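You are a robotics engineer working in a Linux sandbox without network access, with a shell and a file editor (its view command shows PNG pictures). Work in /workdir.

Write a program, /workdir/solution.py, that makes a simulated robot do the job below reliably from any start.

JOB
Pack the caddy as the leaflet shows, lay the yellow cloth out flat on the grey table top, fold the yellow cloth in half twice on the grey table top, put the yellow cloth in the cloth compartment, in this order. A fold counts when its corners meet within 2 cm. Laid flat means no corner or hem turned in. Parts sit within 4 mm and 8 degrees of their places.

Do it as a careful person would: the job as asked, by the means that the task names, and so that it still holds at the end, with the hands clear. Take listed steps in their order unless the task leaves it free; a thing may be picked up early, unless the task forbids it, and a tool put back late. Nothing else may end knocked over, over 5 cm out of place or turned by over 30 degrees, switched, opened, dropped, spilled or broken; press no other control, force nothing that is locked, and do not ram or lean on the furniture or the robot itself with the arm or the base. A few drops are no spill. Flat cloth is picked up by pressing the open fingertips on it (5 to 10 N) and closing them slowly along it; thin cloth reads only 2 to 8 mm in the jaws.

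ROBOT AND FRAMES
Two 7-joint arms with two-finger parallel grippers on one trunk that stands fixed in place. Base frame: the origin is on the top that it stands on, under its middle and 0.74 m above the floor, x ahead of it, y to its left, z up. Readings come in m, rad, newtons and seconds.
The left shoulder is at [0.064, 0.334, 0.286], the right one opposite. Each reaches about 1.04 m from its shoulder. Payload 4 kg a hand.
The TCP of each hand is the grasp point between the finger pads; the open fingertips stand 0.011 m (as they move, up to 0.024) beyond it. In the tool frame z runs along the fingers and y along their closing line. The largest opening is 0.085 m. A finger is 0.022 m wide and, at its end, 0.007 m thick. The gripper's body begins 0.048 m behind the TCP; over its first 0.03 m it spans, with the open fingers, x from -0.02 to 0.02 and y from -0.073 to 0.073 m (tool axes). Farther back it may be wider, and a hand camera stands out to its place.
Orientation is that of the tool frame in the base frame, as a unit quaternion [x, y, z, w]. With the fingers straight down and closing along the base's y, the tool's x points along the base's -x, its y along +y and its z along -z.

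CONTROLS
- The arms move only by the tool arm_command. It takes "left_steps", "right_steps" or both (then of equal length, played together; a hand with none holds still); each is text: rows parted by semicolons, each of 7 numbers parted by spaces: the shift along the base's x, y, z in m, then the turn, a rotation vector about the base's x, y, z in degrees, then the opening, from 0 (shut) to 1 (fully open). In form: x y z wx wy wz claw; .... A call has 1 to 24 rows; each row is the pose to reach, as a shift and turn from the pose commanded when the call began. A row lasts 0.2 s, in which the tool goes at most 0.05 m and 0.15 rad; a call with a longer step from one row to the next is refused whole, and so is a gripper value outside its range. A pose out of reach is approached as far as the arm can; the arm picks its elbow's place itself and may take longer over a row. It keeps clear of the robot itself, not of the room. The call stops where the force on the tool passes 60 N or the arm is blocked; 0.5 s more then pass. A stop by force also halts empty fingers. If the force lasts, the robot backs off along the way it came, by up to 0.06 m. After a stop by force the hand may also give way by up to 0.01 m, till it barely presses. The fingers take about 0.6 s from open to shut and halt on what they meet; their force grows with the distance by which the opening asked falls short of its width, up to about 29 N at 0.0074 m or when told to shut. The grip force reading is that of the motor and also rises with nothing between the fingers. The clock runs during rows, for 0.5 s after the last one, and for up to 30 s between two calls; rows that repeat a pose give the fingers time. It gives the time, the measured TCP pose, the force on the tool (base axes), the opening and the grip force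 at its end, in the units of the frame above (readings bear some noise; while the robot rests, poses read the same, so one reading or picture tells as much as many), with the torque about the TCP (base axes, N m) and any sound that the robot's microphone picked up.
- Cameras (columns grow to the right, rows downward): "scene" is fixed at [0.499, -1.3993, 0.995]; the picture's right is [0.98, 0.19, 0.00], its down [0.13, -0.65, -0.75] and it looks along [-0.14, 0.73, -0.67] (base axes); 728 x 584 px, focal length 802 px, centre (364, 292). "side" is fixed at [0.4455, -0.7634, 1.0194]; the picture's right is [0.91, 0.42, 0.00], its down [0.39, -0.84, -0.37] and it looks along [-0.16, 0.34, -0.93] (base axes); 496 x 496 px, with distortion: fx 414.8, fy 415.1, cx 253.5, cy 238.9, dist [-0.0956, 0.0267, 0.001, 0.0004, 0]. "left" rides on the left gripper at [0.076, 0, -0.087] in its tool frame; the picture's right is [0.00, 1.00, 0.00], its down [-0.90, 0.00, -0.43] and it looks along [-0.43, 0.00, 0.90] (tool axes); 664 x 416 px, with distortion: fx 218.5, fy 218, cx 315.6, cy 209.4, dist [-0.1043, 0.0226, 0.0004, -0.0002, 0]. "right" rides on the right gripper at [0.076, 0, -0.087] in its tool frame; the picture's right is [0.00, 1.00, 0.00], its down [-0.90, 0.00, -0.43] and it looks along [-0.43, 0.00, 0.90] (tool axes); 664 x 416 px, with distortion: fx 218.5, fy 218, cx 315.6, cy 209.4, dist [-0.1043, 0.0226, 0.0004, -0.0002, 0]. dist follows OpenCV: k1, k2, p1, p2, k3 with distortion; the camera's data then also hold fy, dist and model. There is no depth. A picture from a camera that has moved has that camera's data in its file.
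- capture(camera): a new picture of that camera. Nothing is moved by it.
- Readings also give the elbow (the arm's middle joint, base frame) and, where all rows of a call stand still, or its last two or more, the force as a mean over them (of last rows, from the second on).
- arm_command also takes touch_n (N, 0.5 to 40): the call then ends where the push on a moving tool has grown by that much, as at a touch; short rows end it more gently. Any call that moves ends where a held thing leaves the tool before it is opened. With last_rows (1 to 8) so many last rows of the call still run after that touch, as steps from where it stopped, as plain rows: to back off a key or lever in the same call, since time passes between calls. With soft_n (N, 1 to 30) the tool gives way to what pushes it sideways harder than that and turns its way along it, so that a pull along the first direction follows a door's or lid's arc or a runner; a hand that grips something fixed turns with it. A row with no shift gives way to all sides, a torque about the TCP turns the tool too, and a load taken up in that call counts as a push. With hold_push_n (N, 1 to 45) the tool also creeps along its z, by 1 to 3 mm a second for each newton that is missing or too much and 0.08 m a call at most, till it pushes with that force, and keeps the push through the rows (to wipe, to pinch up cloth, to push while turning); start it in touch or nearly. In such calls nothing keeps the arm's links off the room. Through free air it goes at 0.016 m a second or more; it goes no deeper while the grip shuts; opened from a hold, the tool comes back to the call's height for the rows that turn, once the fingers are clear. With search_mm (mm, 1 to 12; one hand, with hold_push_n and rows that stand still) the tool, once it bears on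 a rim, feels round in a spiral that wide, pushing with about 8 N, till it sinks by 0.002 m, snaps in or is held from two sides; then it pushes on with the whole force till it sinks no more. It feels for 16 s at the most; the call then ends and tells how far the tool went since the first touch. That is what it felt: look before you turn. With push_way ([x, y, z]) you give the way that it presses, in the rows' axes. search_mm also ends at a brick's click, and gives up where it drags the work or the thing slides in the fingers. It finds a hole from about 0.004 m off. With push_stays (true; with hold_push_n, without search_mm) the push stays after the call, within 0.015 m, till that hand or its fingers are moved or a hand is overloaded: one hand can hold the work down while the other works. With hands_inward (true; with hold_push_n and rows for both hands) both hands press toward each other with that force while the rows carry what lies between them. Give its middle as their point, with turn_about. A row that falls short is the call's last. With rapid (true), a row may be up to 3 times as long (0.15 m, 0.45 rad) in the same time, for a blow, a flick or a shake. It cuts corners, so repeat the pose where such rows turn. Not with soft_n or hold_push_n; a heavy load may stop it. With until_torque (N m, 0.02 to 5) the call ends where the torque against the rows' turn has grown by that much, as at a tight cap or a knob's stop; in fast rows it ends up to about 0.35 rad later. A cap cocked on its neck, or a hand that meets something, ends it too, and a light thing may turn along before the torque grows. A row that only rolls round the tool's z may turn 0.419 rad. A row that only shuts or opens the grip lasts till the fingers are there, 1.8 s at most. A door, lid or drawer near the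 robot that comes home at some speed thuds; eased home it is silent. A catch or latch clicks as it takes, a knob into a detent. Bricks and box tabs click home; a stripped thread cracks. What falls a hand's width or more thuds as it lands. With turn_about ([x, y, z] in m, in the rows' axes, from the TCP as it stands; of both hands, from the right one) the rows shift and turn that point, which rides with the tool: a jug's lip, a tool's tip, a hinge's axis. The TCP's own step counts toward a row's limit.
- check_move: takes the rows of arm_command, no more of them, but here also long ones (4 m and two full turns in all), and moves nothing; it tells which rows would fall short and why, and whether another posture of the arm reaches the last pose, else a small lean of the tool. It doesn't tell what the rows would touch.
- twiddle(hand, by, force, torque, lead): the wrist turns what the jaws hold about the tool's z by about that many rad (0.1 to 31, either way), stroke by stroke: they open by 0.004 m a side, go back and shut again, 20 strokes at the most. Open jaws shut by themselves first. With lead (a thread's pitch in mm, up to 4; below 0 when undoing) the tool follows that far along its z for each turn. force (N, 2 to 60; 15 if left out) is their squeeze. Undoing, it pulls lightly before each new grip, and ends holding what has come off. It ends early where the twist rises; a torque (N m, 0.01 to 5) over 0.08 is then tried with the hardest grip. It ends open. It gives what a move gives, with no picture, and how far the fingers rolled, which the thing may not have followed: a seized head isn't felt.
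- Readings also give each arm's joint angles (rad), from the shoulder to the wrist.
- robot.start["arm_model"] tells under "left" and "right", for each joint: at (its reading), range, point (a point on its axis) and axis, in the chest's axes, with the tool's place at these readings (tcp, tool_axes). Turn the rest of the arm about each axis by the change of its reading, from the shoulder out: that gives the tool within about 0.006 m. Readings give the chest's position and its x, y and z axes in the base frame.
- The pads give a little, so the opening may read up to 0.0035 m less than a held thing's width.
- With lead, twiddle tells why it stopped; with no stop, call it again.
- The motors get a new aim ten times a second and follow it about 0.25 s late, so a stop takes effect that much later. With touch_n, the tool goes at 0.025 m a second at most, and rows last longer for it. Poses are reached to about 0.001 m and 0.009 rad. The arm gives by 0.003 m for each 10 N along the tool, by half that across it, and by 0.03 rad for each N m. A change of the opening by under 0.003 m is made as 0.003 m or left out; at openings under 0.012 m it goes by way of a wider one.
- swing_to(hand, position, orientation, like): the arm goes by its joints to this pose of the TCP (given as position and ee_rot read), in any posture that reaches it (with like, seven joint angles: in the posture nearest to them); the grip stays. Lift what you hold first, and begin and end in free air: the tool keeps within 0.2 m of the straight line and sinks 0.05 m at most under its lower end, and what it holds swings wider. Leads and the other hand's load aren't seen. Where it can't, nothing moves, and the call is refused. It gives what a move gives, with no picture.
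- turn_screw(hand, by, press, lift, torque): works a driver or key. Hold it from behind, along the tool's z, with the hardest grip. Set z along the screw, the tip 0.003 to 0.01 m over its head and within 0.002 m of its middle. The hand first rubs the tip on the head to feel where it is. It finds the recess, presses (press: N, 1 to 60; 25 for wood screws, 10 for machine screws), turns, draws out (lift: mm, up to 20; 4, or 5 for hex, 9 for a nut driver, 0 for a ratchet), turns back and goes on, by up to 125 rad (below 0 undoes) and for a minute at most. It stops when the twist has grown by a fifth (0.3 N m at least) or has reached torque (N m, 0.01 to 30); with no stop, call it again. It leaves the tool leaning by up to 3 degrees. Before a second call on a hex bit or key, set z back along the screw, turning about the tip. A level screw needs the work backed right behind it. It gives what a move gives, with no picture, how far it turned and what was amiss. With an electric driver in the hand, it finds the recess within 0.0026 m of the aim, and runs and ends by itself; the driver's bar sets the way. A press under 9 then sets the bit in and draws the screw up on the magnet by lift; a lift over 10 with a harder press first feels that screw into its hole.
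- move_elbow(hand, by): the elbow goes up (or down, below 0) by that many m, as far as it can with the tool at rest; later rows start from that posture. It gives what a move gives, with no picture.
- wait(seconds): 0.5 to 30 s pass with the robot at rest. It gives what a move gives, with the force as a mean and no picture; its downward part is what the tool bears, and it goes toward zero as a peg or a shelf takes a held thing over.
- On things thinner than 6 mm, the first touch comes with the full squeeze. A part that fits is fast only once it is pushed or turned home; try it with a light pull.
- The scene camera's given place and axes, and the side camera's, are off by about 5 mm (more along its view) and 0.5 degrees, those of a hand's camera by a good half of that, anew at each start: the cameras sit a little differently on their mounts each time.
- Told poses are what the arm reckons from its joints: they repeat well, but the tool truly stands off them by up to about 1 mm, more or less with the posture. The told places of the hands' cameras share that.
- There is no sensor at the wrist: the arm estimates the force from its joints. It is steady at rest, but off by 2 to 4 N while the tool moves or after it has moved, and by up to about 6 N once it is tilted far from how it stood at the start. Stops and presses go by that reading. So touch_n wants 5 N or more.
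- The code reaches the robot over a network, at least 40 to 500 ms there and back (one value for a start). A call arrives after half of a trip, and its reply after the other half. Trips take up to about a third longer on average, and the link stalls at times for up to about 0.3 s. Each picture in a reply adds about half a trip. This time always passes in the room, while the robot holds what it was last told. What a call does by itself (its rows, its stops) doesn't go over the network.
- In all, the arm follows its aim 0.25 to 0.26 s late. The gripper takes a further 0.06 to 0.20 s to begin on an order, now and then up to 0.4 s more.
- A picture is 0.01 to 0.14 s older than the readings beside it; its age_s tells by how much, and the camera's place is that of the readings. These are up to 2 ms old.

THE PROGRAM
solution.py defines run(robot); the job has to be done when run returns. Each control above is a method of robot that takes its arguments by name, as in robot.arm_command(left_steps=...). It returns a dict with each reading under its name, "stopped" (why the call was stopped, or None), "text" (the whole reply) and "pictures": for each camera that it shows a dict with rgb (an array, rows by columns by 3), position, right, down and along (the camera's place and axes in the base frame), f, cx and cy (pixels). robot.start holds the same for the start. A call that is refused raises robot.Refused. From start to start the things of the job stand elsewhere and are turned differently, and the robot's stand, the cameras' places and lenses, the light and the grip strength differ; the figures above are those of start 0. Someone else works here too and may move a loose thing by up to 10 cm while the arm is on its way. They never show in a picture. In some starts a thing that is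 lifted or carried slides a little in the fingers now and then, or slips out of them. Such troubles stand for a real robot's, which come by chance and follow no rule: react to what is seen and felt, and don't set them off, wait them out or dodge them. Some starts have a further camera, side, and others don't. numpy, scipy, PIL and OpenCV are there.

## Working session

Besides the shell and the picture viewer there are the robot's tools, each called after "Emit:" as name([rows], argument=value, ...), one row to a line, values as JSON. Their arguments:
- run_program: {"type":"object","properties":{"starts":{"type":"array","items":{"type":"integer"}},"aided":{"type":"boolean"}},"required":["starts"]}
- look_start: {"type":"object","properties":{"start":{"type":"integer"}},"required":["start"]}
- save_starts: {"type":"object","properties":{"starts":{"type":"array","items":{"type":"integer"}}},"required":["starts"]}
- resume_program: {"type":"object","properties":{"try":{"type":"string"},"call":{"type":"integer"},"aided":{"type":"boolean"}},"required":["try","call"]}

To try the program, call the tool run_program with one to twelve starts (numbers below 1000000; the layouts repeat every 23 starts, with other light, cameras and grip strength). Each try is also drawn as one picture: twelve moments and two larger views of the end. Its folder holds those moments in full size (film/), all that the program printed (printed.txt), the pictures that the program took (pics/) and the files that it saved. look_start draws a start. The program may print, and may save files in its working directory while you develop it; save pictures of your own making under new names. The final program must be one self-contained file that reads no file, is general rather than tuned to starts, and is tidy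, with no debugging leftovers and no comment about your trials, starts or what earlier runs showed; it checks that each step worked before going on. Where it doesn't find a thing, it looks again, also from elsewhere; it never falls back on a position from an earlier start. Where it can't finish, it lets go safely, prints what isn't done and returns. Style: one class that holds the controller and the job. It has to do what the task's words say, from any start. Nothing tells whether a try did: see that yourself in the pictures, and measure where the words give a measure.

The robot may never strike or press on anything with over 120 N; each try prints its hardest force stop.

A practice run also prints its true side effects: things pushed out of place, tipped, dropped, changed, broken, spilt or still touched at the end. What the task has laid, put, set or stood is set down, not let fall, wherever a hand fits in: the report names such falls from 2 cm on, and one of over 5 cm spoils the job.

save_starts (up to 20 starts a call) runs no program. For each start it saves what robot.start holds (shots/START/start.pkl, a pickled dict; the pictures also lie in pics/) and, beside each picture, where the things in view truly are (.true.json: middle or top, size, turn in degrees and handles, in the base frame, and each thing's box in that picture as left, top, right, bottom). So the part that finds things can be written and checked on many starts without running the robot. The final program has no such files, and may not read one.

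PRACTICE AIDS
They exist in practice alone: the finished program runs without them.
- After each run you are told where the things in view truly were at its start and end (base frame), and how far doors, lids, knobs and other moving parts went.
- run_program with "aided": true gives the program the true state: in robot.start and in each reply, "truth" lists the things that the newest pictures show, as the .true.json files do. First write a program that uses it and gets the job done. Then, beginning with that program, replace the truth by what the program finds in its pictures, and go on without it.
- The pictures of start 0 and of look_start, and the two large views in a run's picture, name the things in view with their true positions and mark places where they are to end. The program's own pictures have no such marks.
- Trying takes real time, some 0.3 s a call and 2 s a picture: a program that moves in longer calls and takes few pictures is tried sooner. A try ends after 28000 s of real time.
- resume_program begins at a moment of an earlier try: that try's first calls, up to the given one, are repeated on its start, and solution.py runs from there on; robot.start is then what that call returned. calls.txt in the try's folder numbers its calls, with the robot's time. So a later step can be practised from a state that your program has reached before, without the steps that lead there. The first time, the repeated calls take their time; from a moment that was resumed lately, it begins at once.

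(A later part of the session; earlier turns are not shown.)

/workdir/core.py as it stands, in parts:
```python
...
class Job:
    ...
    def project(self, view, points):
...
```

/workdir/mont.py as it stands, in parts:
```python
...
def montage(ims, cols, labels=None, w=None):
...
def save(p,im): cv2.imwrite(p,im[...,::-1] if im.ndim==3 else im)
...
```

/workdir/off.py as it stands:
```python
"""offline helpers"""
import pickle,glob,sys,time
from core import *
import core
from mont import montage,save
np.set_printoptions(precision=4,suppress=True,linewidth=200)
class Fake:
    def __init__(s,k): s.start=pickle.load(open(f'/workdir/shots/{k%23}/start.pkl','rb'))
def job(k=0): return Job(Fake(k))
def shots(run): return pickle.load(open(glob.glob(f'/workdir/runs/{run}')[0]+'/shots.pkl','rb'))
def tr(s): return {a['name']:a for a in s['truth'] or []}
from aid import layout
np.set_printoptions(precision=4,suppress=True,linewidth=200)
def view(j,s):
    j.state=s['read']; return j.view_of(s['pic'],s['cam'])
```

```bash
cd /workdir && cat > hv.py <<'E'
"""hv.py run starts tagregex size cols: crops of the fixed camera round the cloth"""
import sys,re
from off import *
run,starts,pat,N,cols=sys.argv[1:6]; N=int(N); ims=[];lab=[]; J=job()
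for k in starts.split(','):
    for i,s in enumerate(shots(f'{run}_start{k}')):
        if not re.search(pat,s['tag']+f'#{i}'): continue
        p=s['pic']; im=np.array(p['rgb']); c=tr(s).get('yellow cloth')
        if s['cam'] in('scene','side'):
            v={'camera':s['cam'],'origin':np.array(p['position']),'axes':np.array([p[q] for q in('right','down','along')]).T,'focal':np.array([p['f'],p.get('fy',p['f'])]),'centre':np.array([p['cx'],p['cy']]),'lens':np.array(p.get('dist',[0]*5),float)}
            u=J.project(v,c['centre']).astype(int); R=60; im=cv2.getRectSubPix(im,(2*R,2*R),tuple(map(float,u)))
        im=cv2.resize(im,(N,N*im.shape[0]//im.shape[1]),interpolation=cv2.INTER_CUBIC); ims.append(im); lab.append(f"{k}:{i} {s['tag']}")
save('v/a.png',montage(ims,int(cols),lab))
E
python3 hv.py 045 13,15,16,18,21,23 hang 260 6
```

```text
(no output)
```

View /workdir/v/a.png

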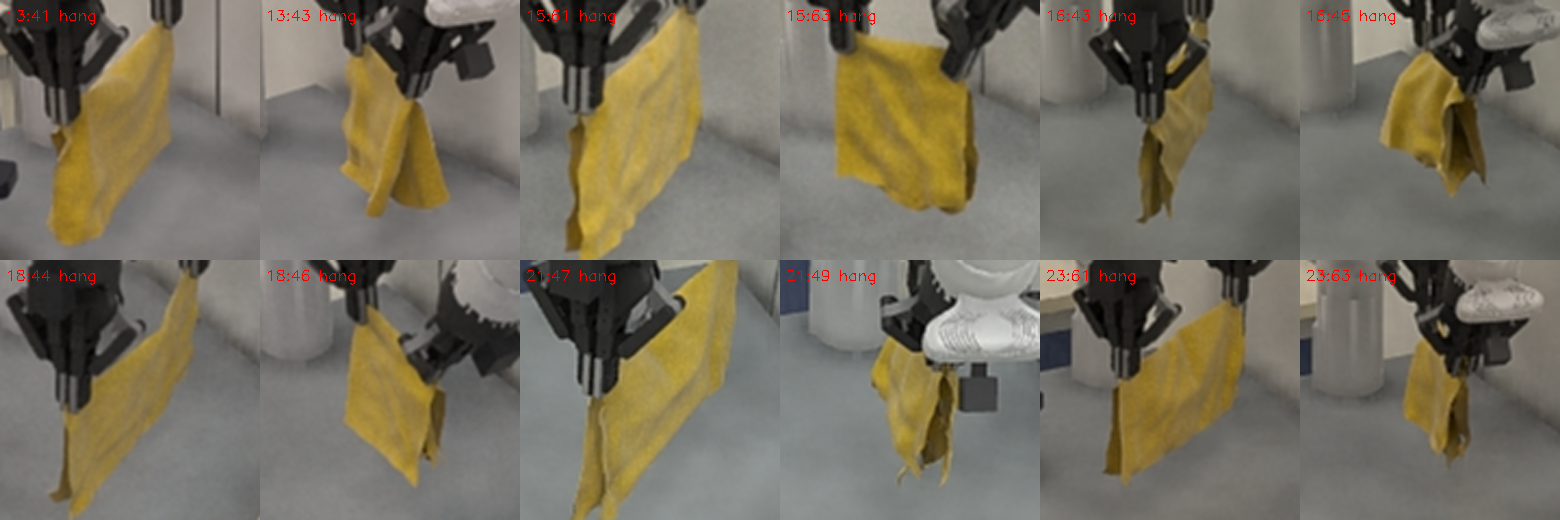

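```bash
cd /workdir && wc -l src/*.py && cat src/a_head.py src/b_geom.py
```

```text
   98 src/a_head.py
  158 src/b_geom.py
  303 src/c_control.py
  106 src/d_sight.py
  154 src/e_room.py
  319 src/f_pack.py
  188 src/f_parts.py
  238 src/g_cloth.py
  189 src/h_flat.py
   66 src/i_fold.py
    4 src/z_tail.py
 1823 total
"""Pack the optics caddy, lay the cloth out flat, fold it twice and stow it.

A pose is the array [x, y, z, yaw, lean_x, lean_y, opening] of a hand's TCP. At yaw 0 the fingers
point down and close along y, and the hand's camera looks ahead along x. The lean is the angle by
which the wrist is tipped away from the vertical, as a vector on the table.
"""
import collections
import itertools

import cv2
import numpy as np
from scipy import ndimage, optimize
from scipy.spatial.transform import Rotation

HANDS = ("left", "right")
OPEN = 0.085
UPPER_ARM, FOREARM, HAND_LENGTH = 0.42, 0.314, 0.31
TIP = 0.024                     # shut fingertips stand this far beyond the TCP
FINGER_WIDTH = 0.022
ROW_SHIFT, ROW_TURN, ROWS_A_CALL = 0.047, 0.14, 24

# The hand as balls in the tool frame: x, y, z, radius, growth of y with the opening.
HAND_BALLS = np.array(
    [(0, s * y, z, r, s * k) for s in (1, -1) for y, z, r, k in (
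        (0.003, 0.008, 0.011, 0.5), (0.008, -0.015, 0.014, 0.5),
        (0.022, -0.04, 0.019, 0.33), (0.043, -0.068, 0.021, 0.1))]
    + [(0, 0, -0.09, 0.04, 0), (0, 0, -0.135, 0.046, 0), (0, 0, -0.19, 0.046, 0),
       (0, 0, -0.25, 0.048, 0), (0, 0, -0.31, 0.062, 0), (-0.035, 0, -0.1, 0.028, 0),
       (0.075, 0, -0.1, 0.028, 0), (0.055, 0.02, -0.16, 0.032, 0),
       (0.055, -0.02, -0.16, 0.032, 0)])

# Colours, once the table is made neutral: hue and its tolerance in degrees, usual saturation.
COLOURS = {"red": (6, 10, 0.7), "orange": (23, 7, 0.66), "tan": (31, 7, 0.48),
           "yellow": (46, 10, 0.66), "green": (124, 25, 0.42), "teal": (177, 20, 0.36),
           "glass": (211, 10, 0.4), "blue": (223, 14, 0.52), "paper": (35, 25, 0.1)}

# A part has a hole in the caddy (x, y, radius), is held with the fingertips at a height where it
# has a width, and is made of turned pieces (from height, to height, their radii, colour).
Part = collections.namedtuple("Part", "hole tips width pieces radius height")
# A corner of the cloth's outline: its two edges' directions and straight lengths, and the angle between.
Corner = collections.namedtuple("Corner", "point edges lengths angle")
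# A grip on cloth: the fingers' middle, their closing direction, their opening, the hand's slide as they shut.
Grip = collections.namedtuple("Grip", "point closing opening slide")
# Where an outline falls short of a square: by how much, of which spot, and the direction outward.
Flaw = collections.namedtuple("Flaw", "depth spot way")
Sighting = collections.namedtuple("Sighting", "foot axis total share")


def turned(hole, tips, width, *pieces):
    return Part(np.array(hole), tips, width, pieces,
                max(piece[3] for piece in pieces), pieces[-1][1])


# The leaflet's steps in their order.
PARTS = {
    "orange cover glass pot": turned(
        (0.1197, -0.0634, 0.0205), 0.0235, 0.041,
        (0, 0.0245, 0.02, 0.02, "white"), (0.0245, 0.036, 0.0205, 0.0205, "orange")),
    "blue cover glass pot": turned(
        (0.1197, -0.002, 0.0205), 0.0235, 0.041,
        (0, 0.025, 0.02, 0.02, "white"), (0.025, 0.036, 0.0205, 0.0205, "blue")),
    "magnifying loupe": turned(
        (0.0622, -0.0714, 0.019), 0.0305, 0.028,
        (0, 0.022, 0.0185, 0.0185, None), (0.022, 0.0285, 0.0185, 0.0185, "dark"),
        (0.0285, 0.044, 0.0132, 0.0132, "dark"), (0.044, 0.044, 0.011, 0.011, "glass")),
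    "lens brush": turned(
        (0.0602, -0.0298, 0.0115), 0.025, 0.022,
        (0, 0.0405, 0.0104, 0.0104, "tan"), (0.0405, 0.048, 0.0065, 0.0065, "white"),
        (0.048, 0.0685, 0.0065, 0.0085, "dark"), (0.0685, 0.074, 0.0085, 0.0075, "dark")),
    "swab tube": turned(
        (0.0602, 0.0168, 0.0145), 0.048, 0.0285,
        (0, 0.028, 0.014, 0.014, "white"), (0.028, 0.066, 0.013, 0.013, "green"),
        (0.066, 0.08, 0.014, 0.014, "green")),
    "lens cleaner bottle": turned(
        (0.0602, 0.0673, 0.0175), 0.036, 0.034,
        (0, 0.0223, 0.017, 0.017, "white"), (0.0223, 0.0528, 0.016, 0.016, "teal"),
        (0.0528, 0.062, 0.016, 0.016, "white"), (0.062, 0.088, 0.0095, 0.0095, "white")),
    "air blower": turned(
        (0.1177, 0.0614, 0.0225), 0.024, 0.048,
        (0, 0.015, 0.0208, 0.0228, "red"), (0.015, 0.033, 0.0228, 0.024, "red"),
        (0.033, 0.05, 0.024, 0.0215, "red"), (0.05, 0.0705, 0.0215, 0.008, "red"),
        (0.0705, 0.098, 0.0045, 0.0018, "dark")),
}
CLOTH_SIDE, SEEN_SIDE = 0.285, 0.281    # its rim blurs into the table in a picture
FLAT_WITHIN = 0.0095                    # a corner that is turned in falls shorter than this
CADDY_SIZE = np.array([0.316, 0.204, 0.028])
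CADDY_FLOOR, FOAM_TOP, FOAM_FROM = 0.006, 0.0255, 0.034
BAY_MIDDLE, BAY_SIZE = np.array([-0.0615, 0]), np.array([0.184, 0.196])     # the cloth compartment
LEAFLET_SIZE, LEAFLET_LEAN = np.array([0.42, 0.193, 0.265]), np.radians(26)
WALL = (np.pi / 4, 0.44)         # the direction of the wall behind the table, and its distance
TABLE_FRONT = -0.24             # where the table's front edge is, in that direction
BENCH = np.array([0.22, 0.0])   # where both hands reach best
UP, LEVEL_WAYS = np.eye(3)[2], np.eye(3)[:2]
HOVER = 0.11                    # the hands' height over cloth before they come down and after they let go
DRAGS = (0.02, 0.05, 0.08, 0.11)    # how far hanging cloth may be swept along the table as it is laid
LOOK_HEIGHT = 0.36              # clear of everything on the table
# Spots to look at, along the wall and toward it, and the way to face, which together cover the table.
LOOKOUTS = ((0.62, -0.03, 90), (0.3, 0.12, 180), (0.8, -0.08, 120), (0.45, -0.12, 40), (0.7, 0.1, 330))


def unit(vector):
    return np.asarray(vector, float) / max(np.linalg.norm(vector), 1e-9)


def heading(angle):
    return np.array([np.cos(angle), np.sin(angle)])


def angle_of(vector):
    return np.arctan2(vector[1], vector[0])


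def across(vector):
    return np.array([-vector[1], vector[0]])


def raised(pose, height):
    return pose + np.array([0, 0, height, 0, 0, 0, 0])


def attitude(poses):
    """The tool's rotation at one pose or many."""
    yaw, lean_x, lean_y = np.moveaxis(np.asarray(poses)[..., 3:6], -1, 0)
    zero = np.zeros_like(yaw)
    lean = Rotation.from_rotvec(np.stack([-lean_y, lean_x, zero], -1))
    return lean * Rotation.from_quat(np.stack([-np.sin(yaw / 2), np.cos(yaw / 2), zero, zero], -1))


def tip_reach(opening):
    """How far the fingertips stand beyond the TCP; they swing on links as they open."""
    link = 0.0571
    return TIP - link * (1 - np.sqrt(1 - (opening / 2 / link - 0.094) ** 2))


def tip_pose(point, yaw, lean=(0, 0), opening=0.0):
    """The pose that puts the lowest edge of the fingertips at a point's height, over it."""
    pose = np.array([*point, yaw, *lean, opening], float)
    turn = attitude(pose).as_matrix()
    pose[:3] -= turn[:, 2] * tip_reach(opening)
    pose[2] += abs(turn[2, 0]) * FINGER_WIDTH / 2 + abs(turn[2, 1]) * opening / 2
    return pose


def tip_of(pose):
    return pose[:3] + attitude(pose).apply([0, 0, tip_reach(pose[6])])


def wrist_of(poses):
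    return poses[..., :3] - attitude(poses).apply([0, 0, HAND_LENGTH])


def level(points, height):
    """Points on the table, set at a height."""
    points = np.asarray(points, float)
    return np.concatenate([points, np.full((*points.shape[:-1], 1), height)], -1)


def circle(count):
    return heading(np.linspace(0, 2 * np.pi, count, endpoint=False)).T


def placed(frame, points):
    """Points given in a frame (x, y, yaw), on the table."""
    axis = heading(frame[2])
    return frame[:2] + np.asarray(points) @ np.array([axis, across(axis)])


def from_box(beyond):
    """The signed distance from a box, given how far a point is beyond each pair of its sides."""
    return np.linalg.norm(np.maximum(beyond, 0), axis=-1) + np.minimum(beyond.max(-1), 0)


def evenly(loop, spacing):
    """Evenly spaced points round a closed line, anticlockwise."""
    loop = np.r_[loop, loop[:1]][::1 if cv2.contourArea(loop.astype(np.float32), True) > 0 else -1]
    way = np.r_[0, np.cumsum(np.linalg.norm(np.diff(loop, axis=0), axis=1))]
    return np.stack([np.interp(np.arange(0, way[-1], spacing), way, values) for values in loop.T], 1)


def area_of(outline):
    return cv2.contourArea(outline.astype(np.float32))


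def middle_of(outline):
    moments = cv2.moments(1000 * outline.astype(np.float32))
    return np.array([moments["m10"], moments["m01"]]) / moments["m00"] / 1000


def corners_of(outline):
    """The corners that point out of an outline with points 2 mm apart."""
    def angle(ahead, behind):
        return (angle_of(behind) - angle_of(ahead)) % (2 * np.pi)

    angles = angle((np.roll(outline, -12, 0) - outline).T, (np.roll(outline, 12, 0) - outline).T)
    corners = []
    for index in np.flatnonzero((angles == ndimage.minimum_filter1d(angles, 21, mode="wrap")) & (angles < 2.4)):
        edges, lengths = [], []
        for way in (1, -1):
            leg = outline[(index + way * np.arange(3, 220)) % len(outline)]
            edges.append(unit(leg[22] - leg[0]))
            count = 5
            while count < len(leg) and np.abs(
                    (leg[:count] - leg[0]) @ across(unit(leg[count] - leg[0]))).max() < 0.008:
                count += 2
            lengths.append(np.linalg.norm(leg[count - 2] - outline[index]))
        corners.append(Corner(outline[index], np.array(edges), np.array(lengths), angle(*edges)))
    return corners


def frame_of(outline):
    """The four points, anticlockwise, in which the straight parts of a nearly rectangular outline's sides meet."""
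    frame = cv2.boxPoints(cv2.minAreaRect(1000 * outline.astype(np.float32))) / 1000.0
    frame = frame[::1 if cv2.contourArea(frame, True) > 0 else -1].astype(float)
    for band in (0.02, 0.008, 0.005):
        normals, offsets = [], []
        for start, end in zip(frame, np.roll(frame, -1, 0)):
            way = unit(end - start)
            along, aside = (outline - start) @ way, (outline - start) @ across(way)
            near = (np.abs(aside) < band) & (along > 0.015) & ((end - outline) @ way > 0.015)
            slope, shift = np.polyfit(along[near], aside[near], 1) if near.sum() > 20 else (0, 0)
            normals.append(across(way) - slope * way)
            offsets.append(shift + start @ normals[-1])
        frame = np.array([np.linalg.solve([normals[k - 1], normals[k]], [offsets[k - 1], offsets[k]]) for k in range(4)])
    return frame


def square_near(frame):
    """The corners of a square of the cloth's size that lie nearest to a frame's."""
    middle, quarters = frame.mean(0), np.arange(4) * np.pi / 2
    yaw = angle_of(heading(angle_of((frame - middle).T) - quarters).sum(1))
    return middle + heading(yaw + quarters).T * SEEN_SIDE / np.sqrt(2)


def sides_of(frame):
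    return np.linalg.norm(np.roll(frame, -1, 0) - frame, axis=1)


def nearest(outline, point):
    return outline[np.linalg.norm(outline - point, axis=1).argmin()]


def climb(score, start, steps, halvings):
    """Pattern search for the parameters with the highest score, and that score."""
    best, value = np.array(start, float), score(np.array(start, float))
    moves = np.concatenate([np.diag(steps), -np.diag(steps)])
    for _ in range(halvings):
        for _ in range(12):
            before = value
            for move in moves:
                trial = score(best + move)
                if trial > value:
                    best, value = best + move, trial
            if value == before:
                break
        moves /= 2
    return best, value
```

```bash
cd /workdir && cat src/c_control.py
```

```text
class Unfinished(Exception):
    """A step of the job could not be done."""


class Job:
    """The robot's controller, its sight, and the steps of the job."""

    def __init__(self, robot):
        self.robot = robot
        self.state = robot.start
        chest = np.array(robot.start["chest position"])
        self.shoulder = {}
        for hand in HANDS:
            points = robot.start["arm_model"][hand]["point"]
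            self.shoulder[hand] = chest + [points[0][0], points[0][1], points[1][2]]
        self.opening = {hand: min(robot.start[hand + "_width"], OPEN) for hand in HANDS}
        self.mount = {hand: np.zeros(6) for hand in HANDS}
        self.leaflet = None
        self.caddy = None
        self.parts = {}
        self.packed = []
        self.fallen = {}
        self.held = None
        self.cloth = None
        self.released = np.zeros((0, 2))
        self.dice = np.random.default_rng(0)
        self.grey = {}

    # ---- Poses and clearance ----

    def bearing(self, hand, poses):
        """The direction from the shoulder to the wrist."""
        poses = np.asarray(poses)
        wrist = poses[..., :2] + HAND_LENGTH * poses[..., 4:6] - self.shoulder[hand][:2]
        return np.arctan2(wrist[..., 1], wrist[..., 0])

    def unwound(self, hand, poses):
        """The same poses with whole turns added, so that the first lies in the wrist's range."""
        poses = np.array(poses, float)
        first = poses.reshape(-1, 7)[0]
        poses[..., 3] -= 2 * np.pi * np.floor((first[3] - self.bearing(hand, first)) / (2 * np.pi))
        return poses

    def pose(self, hand):
        turn = Rotation.from_quat(self.state[hand + "_ee_rot"])
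        back = -turn.apply([0, 0, 1])
        lean = unit(back[:2]) * np.arctan2(np.hypot(back[0], back[1]), back[2])
        ahead = (Rotation.from_rotvec([lean[1], -lean[0], 0]) * turn).apply([-1, 0, 0])
        return self.unwound(
            hand, [*self.state[hand + "_position"], angle_of(ahead), *lean, self.opening[hand]])

    def elbows(self, hand, wrists):
        """Where the elbow is at its highest for each place of the wrist."""
        shoulder = self.shoulder[hand]
        span = np.linalg.norm(wrists - shoulder, axis=-1, keepdims=True)
        along = (wrists - shoulder) / span
        outward = UP - along * along[..., 2:]
        outward /= np.linalg.norm(outward, axis=-1, keepdims=True)
        foot = np.minimum((span ** 2 + UPPER_ARM ** 2 - FOREARM ** 2) / (2 * span), UPPER_ARM)
        return shoulder + along * foot + outward * np.sqrt(UPPER_ARM ** 2 - foot ** 2)

    def links(self, hand, angles):
        """Points on the joints' axes and the TCP, and the axes, at joint angles."""
        model = self.robot.start["arm_model"][hand]
        points, axes = np.array([*model["point"], model["tcp"]]), np.array(model["axis"])
        for joint, angle in enumerate(angles - model["at"]):
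            turn = Rotation.from_rotvec(axes[joint] * angle).as_matrix().T
            points[joint:] = points[joint] + (points[joint:] - points[joint]) @ turn
            axes[joint:] = axes[joint:] @ turn
        return points, axes

    def elbow_track(self, hand, poses):
        """Where the elbow will be along poses, as the arm follows them with the least motion of its joints."""
        angles, poses = np.array(self.state[hand + "_joint angles"]), np.r_[[self.pose(hand)], poses]
        turns = attitude(poses[1:]) * attitude(poses[:-1]).inv()
        track = []
        for step in np.c_[np.diff(poses[:, :3], axis=0), turns.as_rotvec()].tolist() + [np.zeros(6)]:
            points, axes = self.links(hand, angles)
            track.append(points[3])
            angles += np.linalg.pinv(np.c_[np.cross(axes, points[7] - points[:7]), axes].T, 0.01) @ step
        return self.state[hand + "_elbow"] + np.array(track[1:]) - track[0]

    def body(self, hand, poses):
        """Balls that cover the hand and the arm, elbow up: centres for each pose, radii, and the arm's span."""
        local = np.repeat(HAND_BALLS[None, :, :3], len(poses), 0)
        local[..., 1] += poses[:, 6:7] * HAND_BALLS[:, 4]
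        centres = poses[:, None, :3] + local @ attitude(poses).as_matrix().transpose(0, 2, 1)
        wrist = wrist_of(poses)
        elbow = self.elbows(hand, wrist)
        forearm = [wrist + (elbow - wrist) * share for share in (0.25, 0.5, 0.75, 1)]
        return (np.concatenate([centres, np.stack(forearm, 1)], 1), np.r_[HAND_BALLS[:, 3], 0.05, 0.05, 0.06, 0.08],
                np.linalg.norm(wrist - self.shoulder[hand], axis=1))

    def distance(self, points, skip=()):
        """How far points are from the robot's columns and from what stands on the table."""
        flat, height = points[..., :2], points[..., 2]

        def upright(gap, top):
            return np.where((gap > 0) & (height > top), np.hypot(gap, height - top),
                            np.maximum(gap, height - top))

        columns = [((0, 0), 0.052, 0.11), ((-0.03, 0), 0.04, 0.6)]
        columns += [(shoulder[:2], 0.05, 0.34) for shoulder in self.shoulder.values()]
        for name, foot, axis in self.parts_over_caddy((name, *stance) for name, stance in self.parts.items()):
            if name not in skip:
                part = PARTS[name]
                ends = foot + np.outer((0, 0.5, 1), axis) * part.height
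                top = ends[:, 2].max() + part.radius * np.hypot(*axis[:2])
                columns += [(end[:2], part.radius, top) for end in ends[:1 if abs(axis[2]) > 0.99 else 3]]
        gaps = [upright(np.linalg.norm(flat - middle, axis=-1) - radius, top)
                for middle, radius, top in columns]
        if self.caddy is not None and "caddy" not in skip:
            local = self.in_caddy(flat)
            gap = np.maximum(from_box(np.abs(local) - CADDY_SIZE[:2] / 2),
                             -from_box(np.abs(local - BAY_MIDDLE) - BAY_SIZE / 2))
            gaps.append(upright(gap, CADDY_SIZE[2]))
        if self.leaflet is not None:
            gaps.append(self.room_distance(points))
        return np.min(gaps, 0)

    def slack(self, hand, poses, skip=()):
        """For each pose the least margin, in m, to obstacles, to the reach and to the wrist's stop."""
        poses = np.atleast_2d(poses)
        centres, radii, span = self.body(hand, poses)
        clear = (self.distance(centres, skip) - radii).min(1)
        floor = (centres[:, 8:, 2] - radii[8:]).min(1)
        twist = np.pi - np.abs(poses[:, 3] - self.bearing(hand, poses) - np.pi)
        return np.min([clear, floor, span - 0.25, 0.73 - span, (twist - 0.3) * 0.15], 0)

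    def apart(self, left, right):
        """The gap between the two arms, pose by pose."""
        a, a_radii, _ = self.body("left", np.atleast_2d(left))
        b, b_radii, _ = self.body("right", np.atleast_2d(right))
        gaps = np.linalg.norm(a[:, :, None] - b[:, None], axis=-1) - a_radii[:, None] - b_radii
        return gaps.min((1, 2))

    def margin(self, paths, skip=(), standing=None):
        """The least margin along the paths of one hand or both; a hand with none stands still."""
        both = {**(standing or {hand: self.pose(hand) for hand in HANDS}), **paths}
        return min(self.apart(both["left"], both["right"]).min(),
                   *(self.slack(hand, path, skip).min() for hand, path in paths.items()))

    # ---- Motion ----

    def between(self, hand, start, goal, shares, swing):
        """Poses on the way to a goal: straight, or swinging round the shoulder."""
        poses = start + np.outer(shares, goal - start)
        if swing:
            a, b = start[:2] - self.shoulder[hand][:2], goal[:2] - self.shoulder[hand][:2]
            radius = np.interp(shares, (0, 1), (np.linalg.norm(a), np.linalg.norm(b)))
            angle = np.interp(shares, (0, 1), (angle_of(a), angle_of(b)))
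            poses[:, :2] = self.shoulder[hand][:2] + (radius * heading(angle)).T
        return poses

    def rows(self, waypoints, step=ROW_SHIFT, swing=False, starts=None):
        """Cut the waypoints of one hand or both into rows that begin at the starts, or at the present poses."""
        at = starts or {hand: self.pose(hand) for hand in waypoints}
        paths = {hand: [] for hand in waypoints}
        for goals in zip(*(np.atleast_2d(points) for points in waypoints.values())):
            goals = dict(zip(waypoints, goals))
            count = 1
            for hand, goal in goals.items():
                poses = self.between(hand, at[hand], goal, np.linspace(0, 1, 9), swing)
                turns = attitude(poses[1:]) * attitude(poses[:-1]).inv()
                count = max(count, 8 * np.linalg.norm(np.diff(poses[:, :3], axis=0), axis=1).max() / step,
                            8 * turns.magnitude().max() / ROW_TURN)
            shares = np.linspace(0, 1, int(np.ceil(count)) + 1)[1:]
            for hand, goal in goals.items():
                paths[hand].append(self.between(hand, at[hand], goal, shares, swing))
            at = goals
        return {hand: np.concatenate(legs) for hand, legs in paths.items()}

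    def play(self, paths, **options):
        """Send rows to the arms. Tells whether they ran to their end."""
        done, count = 0, max(len(path) for path in paths.values())
        while done < count:
            chunk = np.array_split(np.arange(done, count), -((done - count) // ROWS_A_CALL))[0]
            if "left" in paths and "hold_push_n" not in options:
                chunk = chunk[:self.keep_elbow_off_wall(np.asarray(paths["left"])[chunk])]
                if not len(chunk):
                    return False
            done += len(chunk)
            steps = {}
            for hand, path in paths.items():
                poses = np.asarray(path)[chunk]
                turns = attitude(poses) * Rotation.from_quat(self.state[hand + "_ee_rot"]).inv()
                table = np.c_[poses[:, :3] - self.state[hand + "_position"],
                              turns.as_rotvec(degrees=True), np.clip(poses[:, 6] / OPEN, 0, 1)]
                steps[hand + "_steps"] = "; ".join(
                    " ".join(f"{value:.5f}" for value in row) for row in table)
            try:
                self.state = self.robot.arm_command(**steps, **options)
            except self.robot.Refused:
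                return False
            self.opening.update({hand: path[chunk[-1]][6] for hand, path in paths.items()})
            if self.state["stopped"]:
                return False
        return True

    def keep_elbow_off_wall(self, poses):
        """Raise the left elbow if it is about to swing near the wall. Tells how many poses it may follow."""
        def clear(gap):
            nearness = np.r_[[self.state["left_elbow"]], self.elbow_track("left", poses)][:, :2] @ heading(WALL[0])
            return np.r_[nearness[1:] < max(WALL[1] - gap, nearness[0] + 0.002), False].argmin()

        if clear(0.09) < min(len(poses), 4):
            self.raise_elbow("left")
        return max(clear(0.09), min(clear(0.062), 2))

    def raise_elbow(self, hand):
        try:
            self.state = self.robot.move_elbow(hand=hand, by=0.2)
        except self.robot.Refused:
            pass

    def untwist(self, hand):
        """Bring an arm that has wound itself up back to its plain posture. The hand must be high and empty."""
        angles, pose = self.state[hand + "_joint angles"], self.pose(hand)
        if abs(angles[2]) < 0.5 or pose[2] < 0.33:
            return
        sense, bearing = (-1 if hand == "left" else 1), self.bearing(hand, pose)
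        like = [sense * bearing, 0.1, 0, angles[3], 0, np.pi - 0.1 - angles[3], sense * (pose[3] - bearing - np.pi)]
        try:
            self.state = self.robot.swing_to(hand=hand, position=list(self.state[hand + "_position"]),
                                             orientation=list(self.state[hand + "_ee_rot"]),
                                             like=[float(angle) for angle in like])
        except self.robot.Refused:
            self.raise_elbow(hand)

    def move(self, waypoints, step=ROW_SHIFT, **options):
        return self.play(self.rows(waypoints, step), **options)

    def rise(self, hands, height):
        """Go straight up till the TCP is at least this high."""
        poses = {hand: self.pose(hand) for hand in hands}
        low = {hand: raised(pose, height - pose[2]) for hand, pose in poses.items()
               if pose[2] < height - 0.003}
        return not low or self.move(low)

    def home(self, hand):
        """A pose beside the robot that leaves the cloth and the other arm free."""
        away = -0.6 if hand == "left" else -0.15
        place = self.shoulder[hand][:2] + 0.29 * heading(away)
        return self.unwound(hand, [*place, 0.36, away + 2.3, 0, 0, self.opening[hand]])

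    def ways(self, starts, goals):
        """Waypoints that may take hands from their starts to their goals: plain ones, then ones drawn by lot."""
        def over(height, middle):
            ends = {hand: [raised(pose, max(height - pose[2], 0)) for pose in (starts[hand], goal)]
                    for hand, goal in goals.items()}
            return {hand: [start, *middle(hand, start, end), end, goals[hand]] for hand, (start, end) in ends.items()}

        def by_lot(hand, start, end):
            shares = np.sort(np.clip(self.dice.uniform(-0.5, 1.5, 2), 0, 1))
            spread = self.dice.random() * np.array([0.15, 0.15, 0, 0, 0.15, 0.15, 0])
            return start + np.outer(shares, end - start) + self.dice.normal(0, spread, (2, 7))

        for height, first in itertools.product((0, 0.2, 0.28, 0.36), (None, *goals) if len(goals) == 2 else [None]):
            yield over(height, lambda hand, start, end: [end if hand == first else start] if first else []), True
        for count in range(300):
            yield over(self.dice.uniform(0.1, 0.4), by_lot), count % 3 == 0

    def route(self, starts, goals):
        """Rows through free air that take hands from their starts to their goals; None if no way is clear."""
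        def margin(poses):
            return self.margin({hand: poses[hand] for hand in goals}, standing=starts)

        if margin(goals) < -0.003:
            return None
        needed = min(0.02, margin(starts), margin(goals)) - 0.003
        best = -np.inf, None
        for count, (waypoints, swing) in enumerate(self.ways(starts, goals)):
            paths = self.rows(waypoints, swing=swing, starts=starts)
            best = max(best, (margin(paths), paths), key=lambda way: way[0])
            if best[0] >= (needed if count < 60 else min(needed, 0.003)):
                break
        return best[1] if best[0] >= min(needed, 0) - 0.003 else None

    def travel(self, goals, detour=True):
        """Take hands through free air to their goals, by way of their homes if need be."""
        goals = {hand: self.unwound(hand, goal) for hand, goal in goals.items()}
        for _ in range(2):
            paths = self.route({hand: self.pose(hand) for hand in HANDS}, goals)
            if paths is None:
                break
            played = self.play(paths)
            for hand in goals:
                if hand == "left" or self.held is None:
                    self.untwist(hand)
            if played and all(np.linalg.norm(self.pose(hand)[:3] - goal[:3]) < 0.01 for hand, goal in goals.items()):
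                return True
            if self.held is not None and not self.holds():
                return False
        return detour and self.go_home() and self.travel(goals, False)

    def go_home(self):
        return any(all(self.travel({hand: self.home(hand) for hand in hands}, False) for hands in order)
                   for order in ([HANDS], [["right"], ["left"]], [["left"], ["right"]]))

    def width(self, hand):
        return self.state[hand + "_width"]
```

```bash
cd /workdir && cat src/d_sight.py src/e_room.py
```

```text
    # ---- Cameras ----

    def look(self, camera="right"):
        return self.view_of(self.robot.capture(camera=camera)["pictures"][camera], camera)

    def view_of(self, picture, camera):
        """A picture with its camera's data as arrays."""
        view = {"rgb": np.asarray(picture["rgb"]), "camera": camera, "evidence": {},
                "origin": np.array(picture["position"], float),
                "axes": Rotation.from_matrix(
                    np.array([picture[key] for key in ("right", "down", "along")]).T).as_matrix(),
                "focal": np.array([picture["f"], picture.get("fy", picture["f"])]),
                "centre": np.array([picture["cx"], picture["cy"]]),
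                "lens": np.array(picture.get("dist", [0] * 5), float)}
        view["free"] = self.past_fingers(view, camera)
        if camera not in self.grey:
            self.grey[camera] = self.table_grey(view)
        smooth = cv2.GaussianBlur(view["rgb"].astype(np.float32), (0, 0), 0.7)
        view["hsv"] = cv2.cvtColor(smooth / self.grey[camera], cv2.COLOR_RGB2HSV)
        return view

    def past_fingers(self, view, hand):
        """The pixels of a hand's picture that its own gripper leaves free."""
        half, reach = self.width(hand) / 2, tip_reach(self.width(hand))
        sections = [(0.012, half - 0.001, half + 0.009, reach + 0.001),
                    (0.013, half - 0.001, half + 0.016, reach - 0.04),
                    (0.021, half * 0.6 - 0.008, half * 0.7 + 0.036, -0.045),
                    (0.032, -0.001, 0.075, -0.075)]
        turn = Rotation.from_quat(self.state[hand + "_ee_rot"])
        free = np.ones(view["rgb"].shape[:2], np.uint8)
        for side, pair in itertools.product((1, -1), zip(sections, sections[1:])):
            corners = [(sign * x, side * y, z) for x, *ys, z in pair for y in ys for sign in (1, -1)]
            pixels = self.project(view, self.state[hand + "_position"] + turn.apply(corners))
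            cv2.fillConvexPoly(free, cv2.convexHull(pixels.astype(np.int32)), 0)
        free[int(0.83 * len(free)):] = 0
        return cv2.erode(free, np.ones((5, 5), np.uint8)).astype(np.float32)

    def table_grey(self, view):
        """The colour that the grey table has in a picture taken from above it."""
        height, width = view["free"].shape
        middle = view["rgb"][height // 8:height // 2, width // 5:-width // 5].reshape(-1, 3).astype(np.float32)
        return np.median(middle[np.ptp(middle, axis=1) < 0.25 * middle.max(1)], 0)

    def evidence(self, view, colour):
        """For each pixel, from -1 to 1, how well it shows a colour; 0 where the gripper hides it."""
        if colour not in view["evidence"]:
            hue, saturation, value = cv2.split(view["hsv"])
            if colour == "dark":
                lead = np.minimum((0.6 - value) * 6, (0.4 - saturation) * 10)
            elif colour == "white":     # in its own shade, white is as grey as the table
                lead = np.minimum(np.maximum((value - 1.15) * 5, np.minimum((value - 0.7) * 4, 0) - 0.15),
                                  (0.25 - saturation) * 10)
            elif colour == "foam":
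                lead = np.minimum(np.minimum(0.72 - value, value - 0.3), 0.2 - saturation) * 12
            else:
                wanted, tolerance, usual = COLOURS[colour]
                off = (hue - wanted + 180) % 360 - 180
                if wanted < 60:     # glare that fills the red channel turns warm colours yellower
                    off = np.where(view["rgb"][..., 0] > 245, off - np.clip(off, 0, 8), off)
                off = np.abs(off)
                lead = np.minimum((saturation / usual - 0.5) * 4, (1 - off / tolerance) * 4)
                lead = np.minimum(lead, (value - 0.2) * 10)
            if colour == "glass":               # the lens may mirror a lamp
                lead = np.maximum(lead, np.minimum((value - 1.1) * 4, 0.2))
            if colour in ("green", "teal"):     # close the white lettering on the labels
                lead = cv2.morphologyEx(lead, cv2.MORPH_CLOSE, np.ones((7, 7), np.uint8))
            view["evidence"][colour] = np.clip(lead, -1, 1).astype(np.float32) * view["free"]
        return view["evidence"][colour]

    def eye(self, view):
        """Where a view was taken from, corrected for how the camera sits on its mount."""
        mount = self.mount.get(view["camera"], np.zeros(6))
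        return (view["origin"] + view["axes"] @ mount[:3],
                view["axes"] @ Rotation.from_rotvec(mount[3:]).as_matrix())

    def project(self, view, points):
        origin, axes = self.eye(view)
        local = (np.asarray(points, float) - origin) @ axes
        depth = np.maximum(local[..., 2], 1e-6)
        x, y = np.clip(local[..., 0] / depth, -3, 3), np.clip(local[..., 1] / depth, -3, 3)
        k1, k2, p1, p2, k3 = view["lens"]
        r2 = x * x + y * y
        gain = 1 + r2 * (k1 + r2 * (k2 + r2 * k3))
        bent = np.stack([x * gain + 2 * p1 * x * y + p2 * (r2 + 2 * x * x),
                         y * gain + p1 * (r2 + 2 * y * y) + 2 * p2 * x * y], -1)
        return bent * view["focal"] + view["centre"]

    def cast(self, view, pixels, height):
        """Where the rays through pixels meet a level plane."""
        origin, axes = self.eye(view)
        bent = (np.asarray(pixels, float).reshape(-1, 1, 2) - view["centre"]) / view["focal"]
        flat = cv2.undistortPointsIter(bent, np.eye(3), view["lens"], None, None,
                                       (cv2.TERM_CRITERIA_COUNT, 25, 0))[:, 0]
        rays = np.c_[flat, np.ones(len(flat))] @ axes.T
        return origin[:2] + rays[:, :2] * (height - origin[2]) / np.minimum(rays[:, 2:], -1e-3)

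    def sample(self, view, image, points):
        """An image's values where a grid of points falls in it; zero outside."""
        pixels = self.project(view, points).astype(np.float32)
        return cv2.remap(image, pixels[..., 0], pixels[..., 1], cv2.INTER_LINEAR)

    def viewpoint(self, hand, target, height, yaw):
        """The pose from which a hand's camera has a spot on the table in the clear part of its picture."""
        place = np.asarray(target) + heading(yaw) * (0.076 - 0.14 * (height + 0.087))
        return self.unwound(hand, [*place, height, yaw, 0, 0, OPEN])

    # ---- Leaflet and caddy ----

    def find_leaflet(self, views, near=None):
        """Place the leaflet by the lower and left edges of its face. Tells whether it was seen."""
        along = np.linspace(0.01, 0.4, 14)
        slope = np.linspace(0.01, 0.16, 10)

        def rim(inset):
            spots = np.r_[np.c_[along, np.full(14, inset)], np.c_[np.full(10, inset), slope]]
            rise = np.maximum(spots[:, 1], 0)
            return np.c_[spots[:, 0], spots[:, 1] - rise * (1 - np.sin(LEAFLET_LEAN)),
                         rise * np.cos(LEAFLET_LEAN)]

        spots = np.r_[rim(0.007), rim(-0.007)]
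        signs = np.repeat((1, -1), len(spots) // 2) / len(spots)

        def score(frames):
            axes = heading(frames[:, 2]).T[:, None]
            flat = frames[:, None, :2] + spots[:, :1] * axes + spots[:, 1:2] * axes[..., ::-1] * (-1, 1)
            points = np.dstack([flat, np.broadcast_to(spots[:, 2], flat.shape[:2])])
            return sum(self.sample(view, self.evidence(view, "paper"), points) @ signs for view in views)

        if near is None:
            shifts = np.array(list(itertools.product(np.arange(-0.5, 0.2, 0.008), np.arange(0.06, 0.36, 0.008))))
            corners = placed(np.array([*self.caddy[:2], WALL[0] - np.pi / 2]), shifts)
            frames = [level(corners, WALL[0] - np.pi / 2 + turn) for turn in np.arange(-0.3, 0.31, 0.04)]
            near = np.concatenate(frames)[np.concatenate([score(group) for group in frames]).argmax()]
        frame, value = climb(lambda trial: score(trial[None])[0], near, (0.004, 0.004, 0.02), 2)
        if value > 0.3:
            self.leaflet = frame
        return value > 0.3

    def room_distance(self, points):
        """How far points are from the leaning leaflet and from the wall behind it."""
        edge = heading(self.leaflet[2])
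        offset, height = points[..., :2] - self.leaflet[:2], points[..., 2]
        along, back = offset @ edge, offset @ across(edge)
        beyond = np.stack([
            np.maximum(-along, along - LEAFLET_SIZE[0]),
            np.maximum(height * np.sin(LEAFLET_LEAN) - back * np.cos(LEAFLET_LEAN),
                       back - LEAFLET_SIZE[1]),
            height - LEAFLET_SIZE[2]], -1)
        return np.minimum(from_box(beyond), WALL[1] - points[..., :2] @ heading(WALL[0]))

    def in_caddy(self, points):
        """Points on the table in the caddy's own axes."""
        axis = heading(self.caddy[2])
        return (points - self.caddy[:2]) @ np.c_[axis, across(axis)]

    def seat(self, name, frame=None):
        """Where a part's foot is once it is packed."""
        return level(placed(self.caddy if frame is None else frame, PARTS[name].hole[:2]), CADDY_FLOOR)

    def parts_over_caddy(self, held, frame=None):
        return [*held, *((name, self.seat(name, frame), UP) for name in self.packed)]

    def match_caddy(self, view, held, middle, reach, yaws, cell):
        """The caddy's frame that best fits the blue and the foam in a picture, and the share that fits."""
        half = int(0.21 / cell)
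        span = np.arange(-half - int(reach / cell), half + int(reach / cell) + 1) * cell
        grid = np.dstack(np.meshgrid(span, span, indexing="ij"))
        shown = 1 - self.covered(view, self.parts_over_caddy(held))
        *maps, visible = (self.sample(view, image * shown, level(grid + middle, FOAM_TOP)) for image in (
            self.evidence(view, "blue"), self.evidence(view, "foam"), view["free"]))
        window = grid[len(span) // 2 - half:len(span) // 2 + half + 1,
                      len(span) // 2 - half:len(span) // 2 + half + 1]
        best = (-np.inf, None)
        for yaw in yaws:
            local = window @ np.c_[heading(yaw), across(heading(yaw))]
            beyond = (np.abs(local) - CADDY_SIZE[:2] / 2).max(-1)
            foam = (beyond < -0.004) & (local[..., 0] > FOAM_FROM)
            holes = np.any([np.linalg.norm(local - part.hole[:2], axis=-1) < part.hole[2]
                            for part in PARTS.values()], 0)
            ring = (beyond > 0) & (beyond < 0.02)
            patterns = [1.0 * ((beyond < 0) & ~foam) - ring - (foam & ~holes),
                        1.0 * (foam & ~holes) - 0.5 * (foam & holes)]
            weight = np.abs(patterns).sum(0)
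            blue, grey, seen = (cv2.matchTemplate(image, pattern.astype(np.float32), cv2.TM_CCORR)
                                for image, pattern in zip((*maps, visible), (*patterns, weight)))
            fit = (blue + grey) / (seen + 0.1 * weight.sum())
            if fit.max() > best[0]:
                shift = (np.array(np.unravel_index(fit.argmax(), fit.shape)) - len(fit) // 2) * cell
                best = fit.max(), np.array([*(middle + shift), yaw])
        return best[1], best[0]

    def find_caddy(self, view, held=()):
        """The caddy's frame to a few mm, or None: first where it stood, then all over the picture."""
        frame, share = self.caddy, 0
        if frame is not None:
            frame, share = self.match_caddy(view, held, frame[:2], 0.012, frame[2] + np.arange(-2, 3) * 0.02, 0.002)
        if share < 0.55:
            middle = self.cast(view, view["centre"], 0)[0] if self.caddy is None else self.caddy[:2]
            rough, _ = self.match_caddy(view, held, middle, 0.3, np.radians(np.arange(0, 360, 5)), 0.006)
            frame, share = self.match_caddy(view, held, rough[:2], 0.012, rough[2] + np.arange(-3, 4) * 0.02, 0.002)
        return frame if share > 0.4 else None

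    def hole_rims(self, view, frame, reach, hidden):
        """Pixels on the rims of the empty holes, with each one's hole."""
        image = cv2.GaussianBlur(np.log(view["rgb"].astype(np.float32) + 12), (0, 0), 0.7)
        offsets = np.arange(-reach, reach, 0.0002)
        found = []
        for name, part in PARTS.items():
            if name in self.packed:
                continue
            rays = circle(36)[:, None] * (part.hole[2] + offsets)[:, None]
            points = level(placed(frame, part.hole[:2] + rays), FOAM_TOP)
            slopes = np.linalg.norm(
                ndimage.gaussian_filter1d(self.sample(view, image, points), 2, 1, order=1), axis=2)
            seen = self.sample(view, view["free"] * (1 - hidden), points).min(1) > 0.99
            for ray, slope in zip(points[seen], slopes[seen]):
                before, here, after = slope[:-2], slope[1:-1], slope[2:]
                peaks = np.flatnonzero((here > before) & (here >= after) & (here > 0.45 * slope.max()))
                if len(peaks):
                    k = peaks[-1]
                    share = 0.5 * (before[k] - after[k]) / (before[k] - 2 * here[k] + after[k])
                    found.append([*self.project(view, ray[k + 1] + share * (ray[1] - ray[0])), *part.hole])
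        return np.reshape(found, (-1, 5))

    def rim_errors(self, view, frame, rims):
        spots = self.cast(view, rims[:, :2], FOAM_TOP)
        return np.linalg.norm(spots - placed(frame, rims[:, 2:4]), axis=1) - rims[:, 4]

    def gauge_caddy(self, view, held=(), tolerance=0.0006):
        """The caddy's frame from the rims of its empty holes, and those rims; None if they don't show."""
        frame = rough = self.find_caddy(view, held)
        if frame is None:
            return None, None
        hidden = self.covered(view, self.parts_over_caddy(held, frame))
        for reach in (0.004, 0.0014 + tolerance):
            rims = self.hole_rims(view, frame, reach, hidden)
            if len(rims) < 14:
                return None, None
            frame = optimize.least_squares(
                lambda trial: np.r_[self.rim_errors(view, trial, rims), (trial - rough) * (0.05, 0.05, 0.02)],
                frame, loss="soft_l1", f_scale=tolerance / 2, x_scale=(1, 1, 10)).x
        sharp = np.abs(self.rim_errors(view, frame, rims)) < tolerance
        return (frame, rims[sharp]) if sharp.mean() > 0.6 else (None, None)

    def calibrate(self, views):
        """Find how the right camera sits on its mount from views of the holes from several sides."""
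        def errors(values):
            self.mount["right"] = values[3:]
            return np.concatenate([self.rim_errors(view, values[:3], rims) for view, rims in sightings]
                                  + [values[3:] * np.repeat((0.7, 0.45), 3)])

        for tolerance in (0.004, 0.0012, 0.0006):
            sightings = [(view, self.gauge_caddy(view, tolerance=tolerance)[1]) for view in views]
            sightings = [(view, rims) for view, rims in sightings if rims is not None]
            if len(sightings) < 3:
                return False
            values = optimize.least_squares(errors, np.r_[self.caddy, self.mount["right"]], x_scale="jac").x
            self.caddy, spread = values[:3], np.median(np.abs(errors(values)))
        return spread < 0.0004
```

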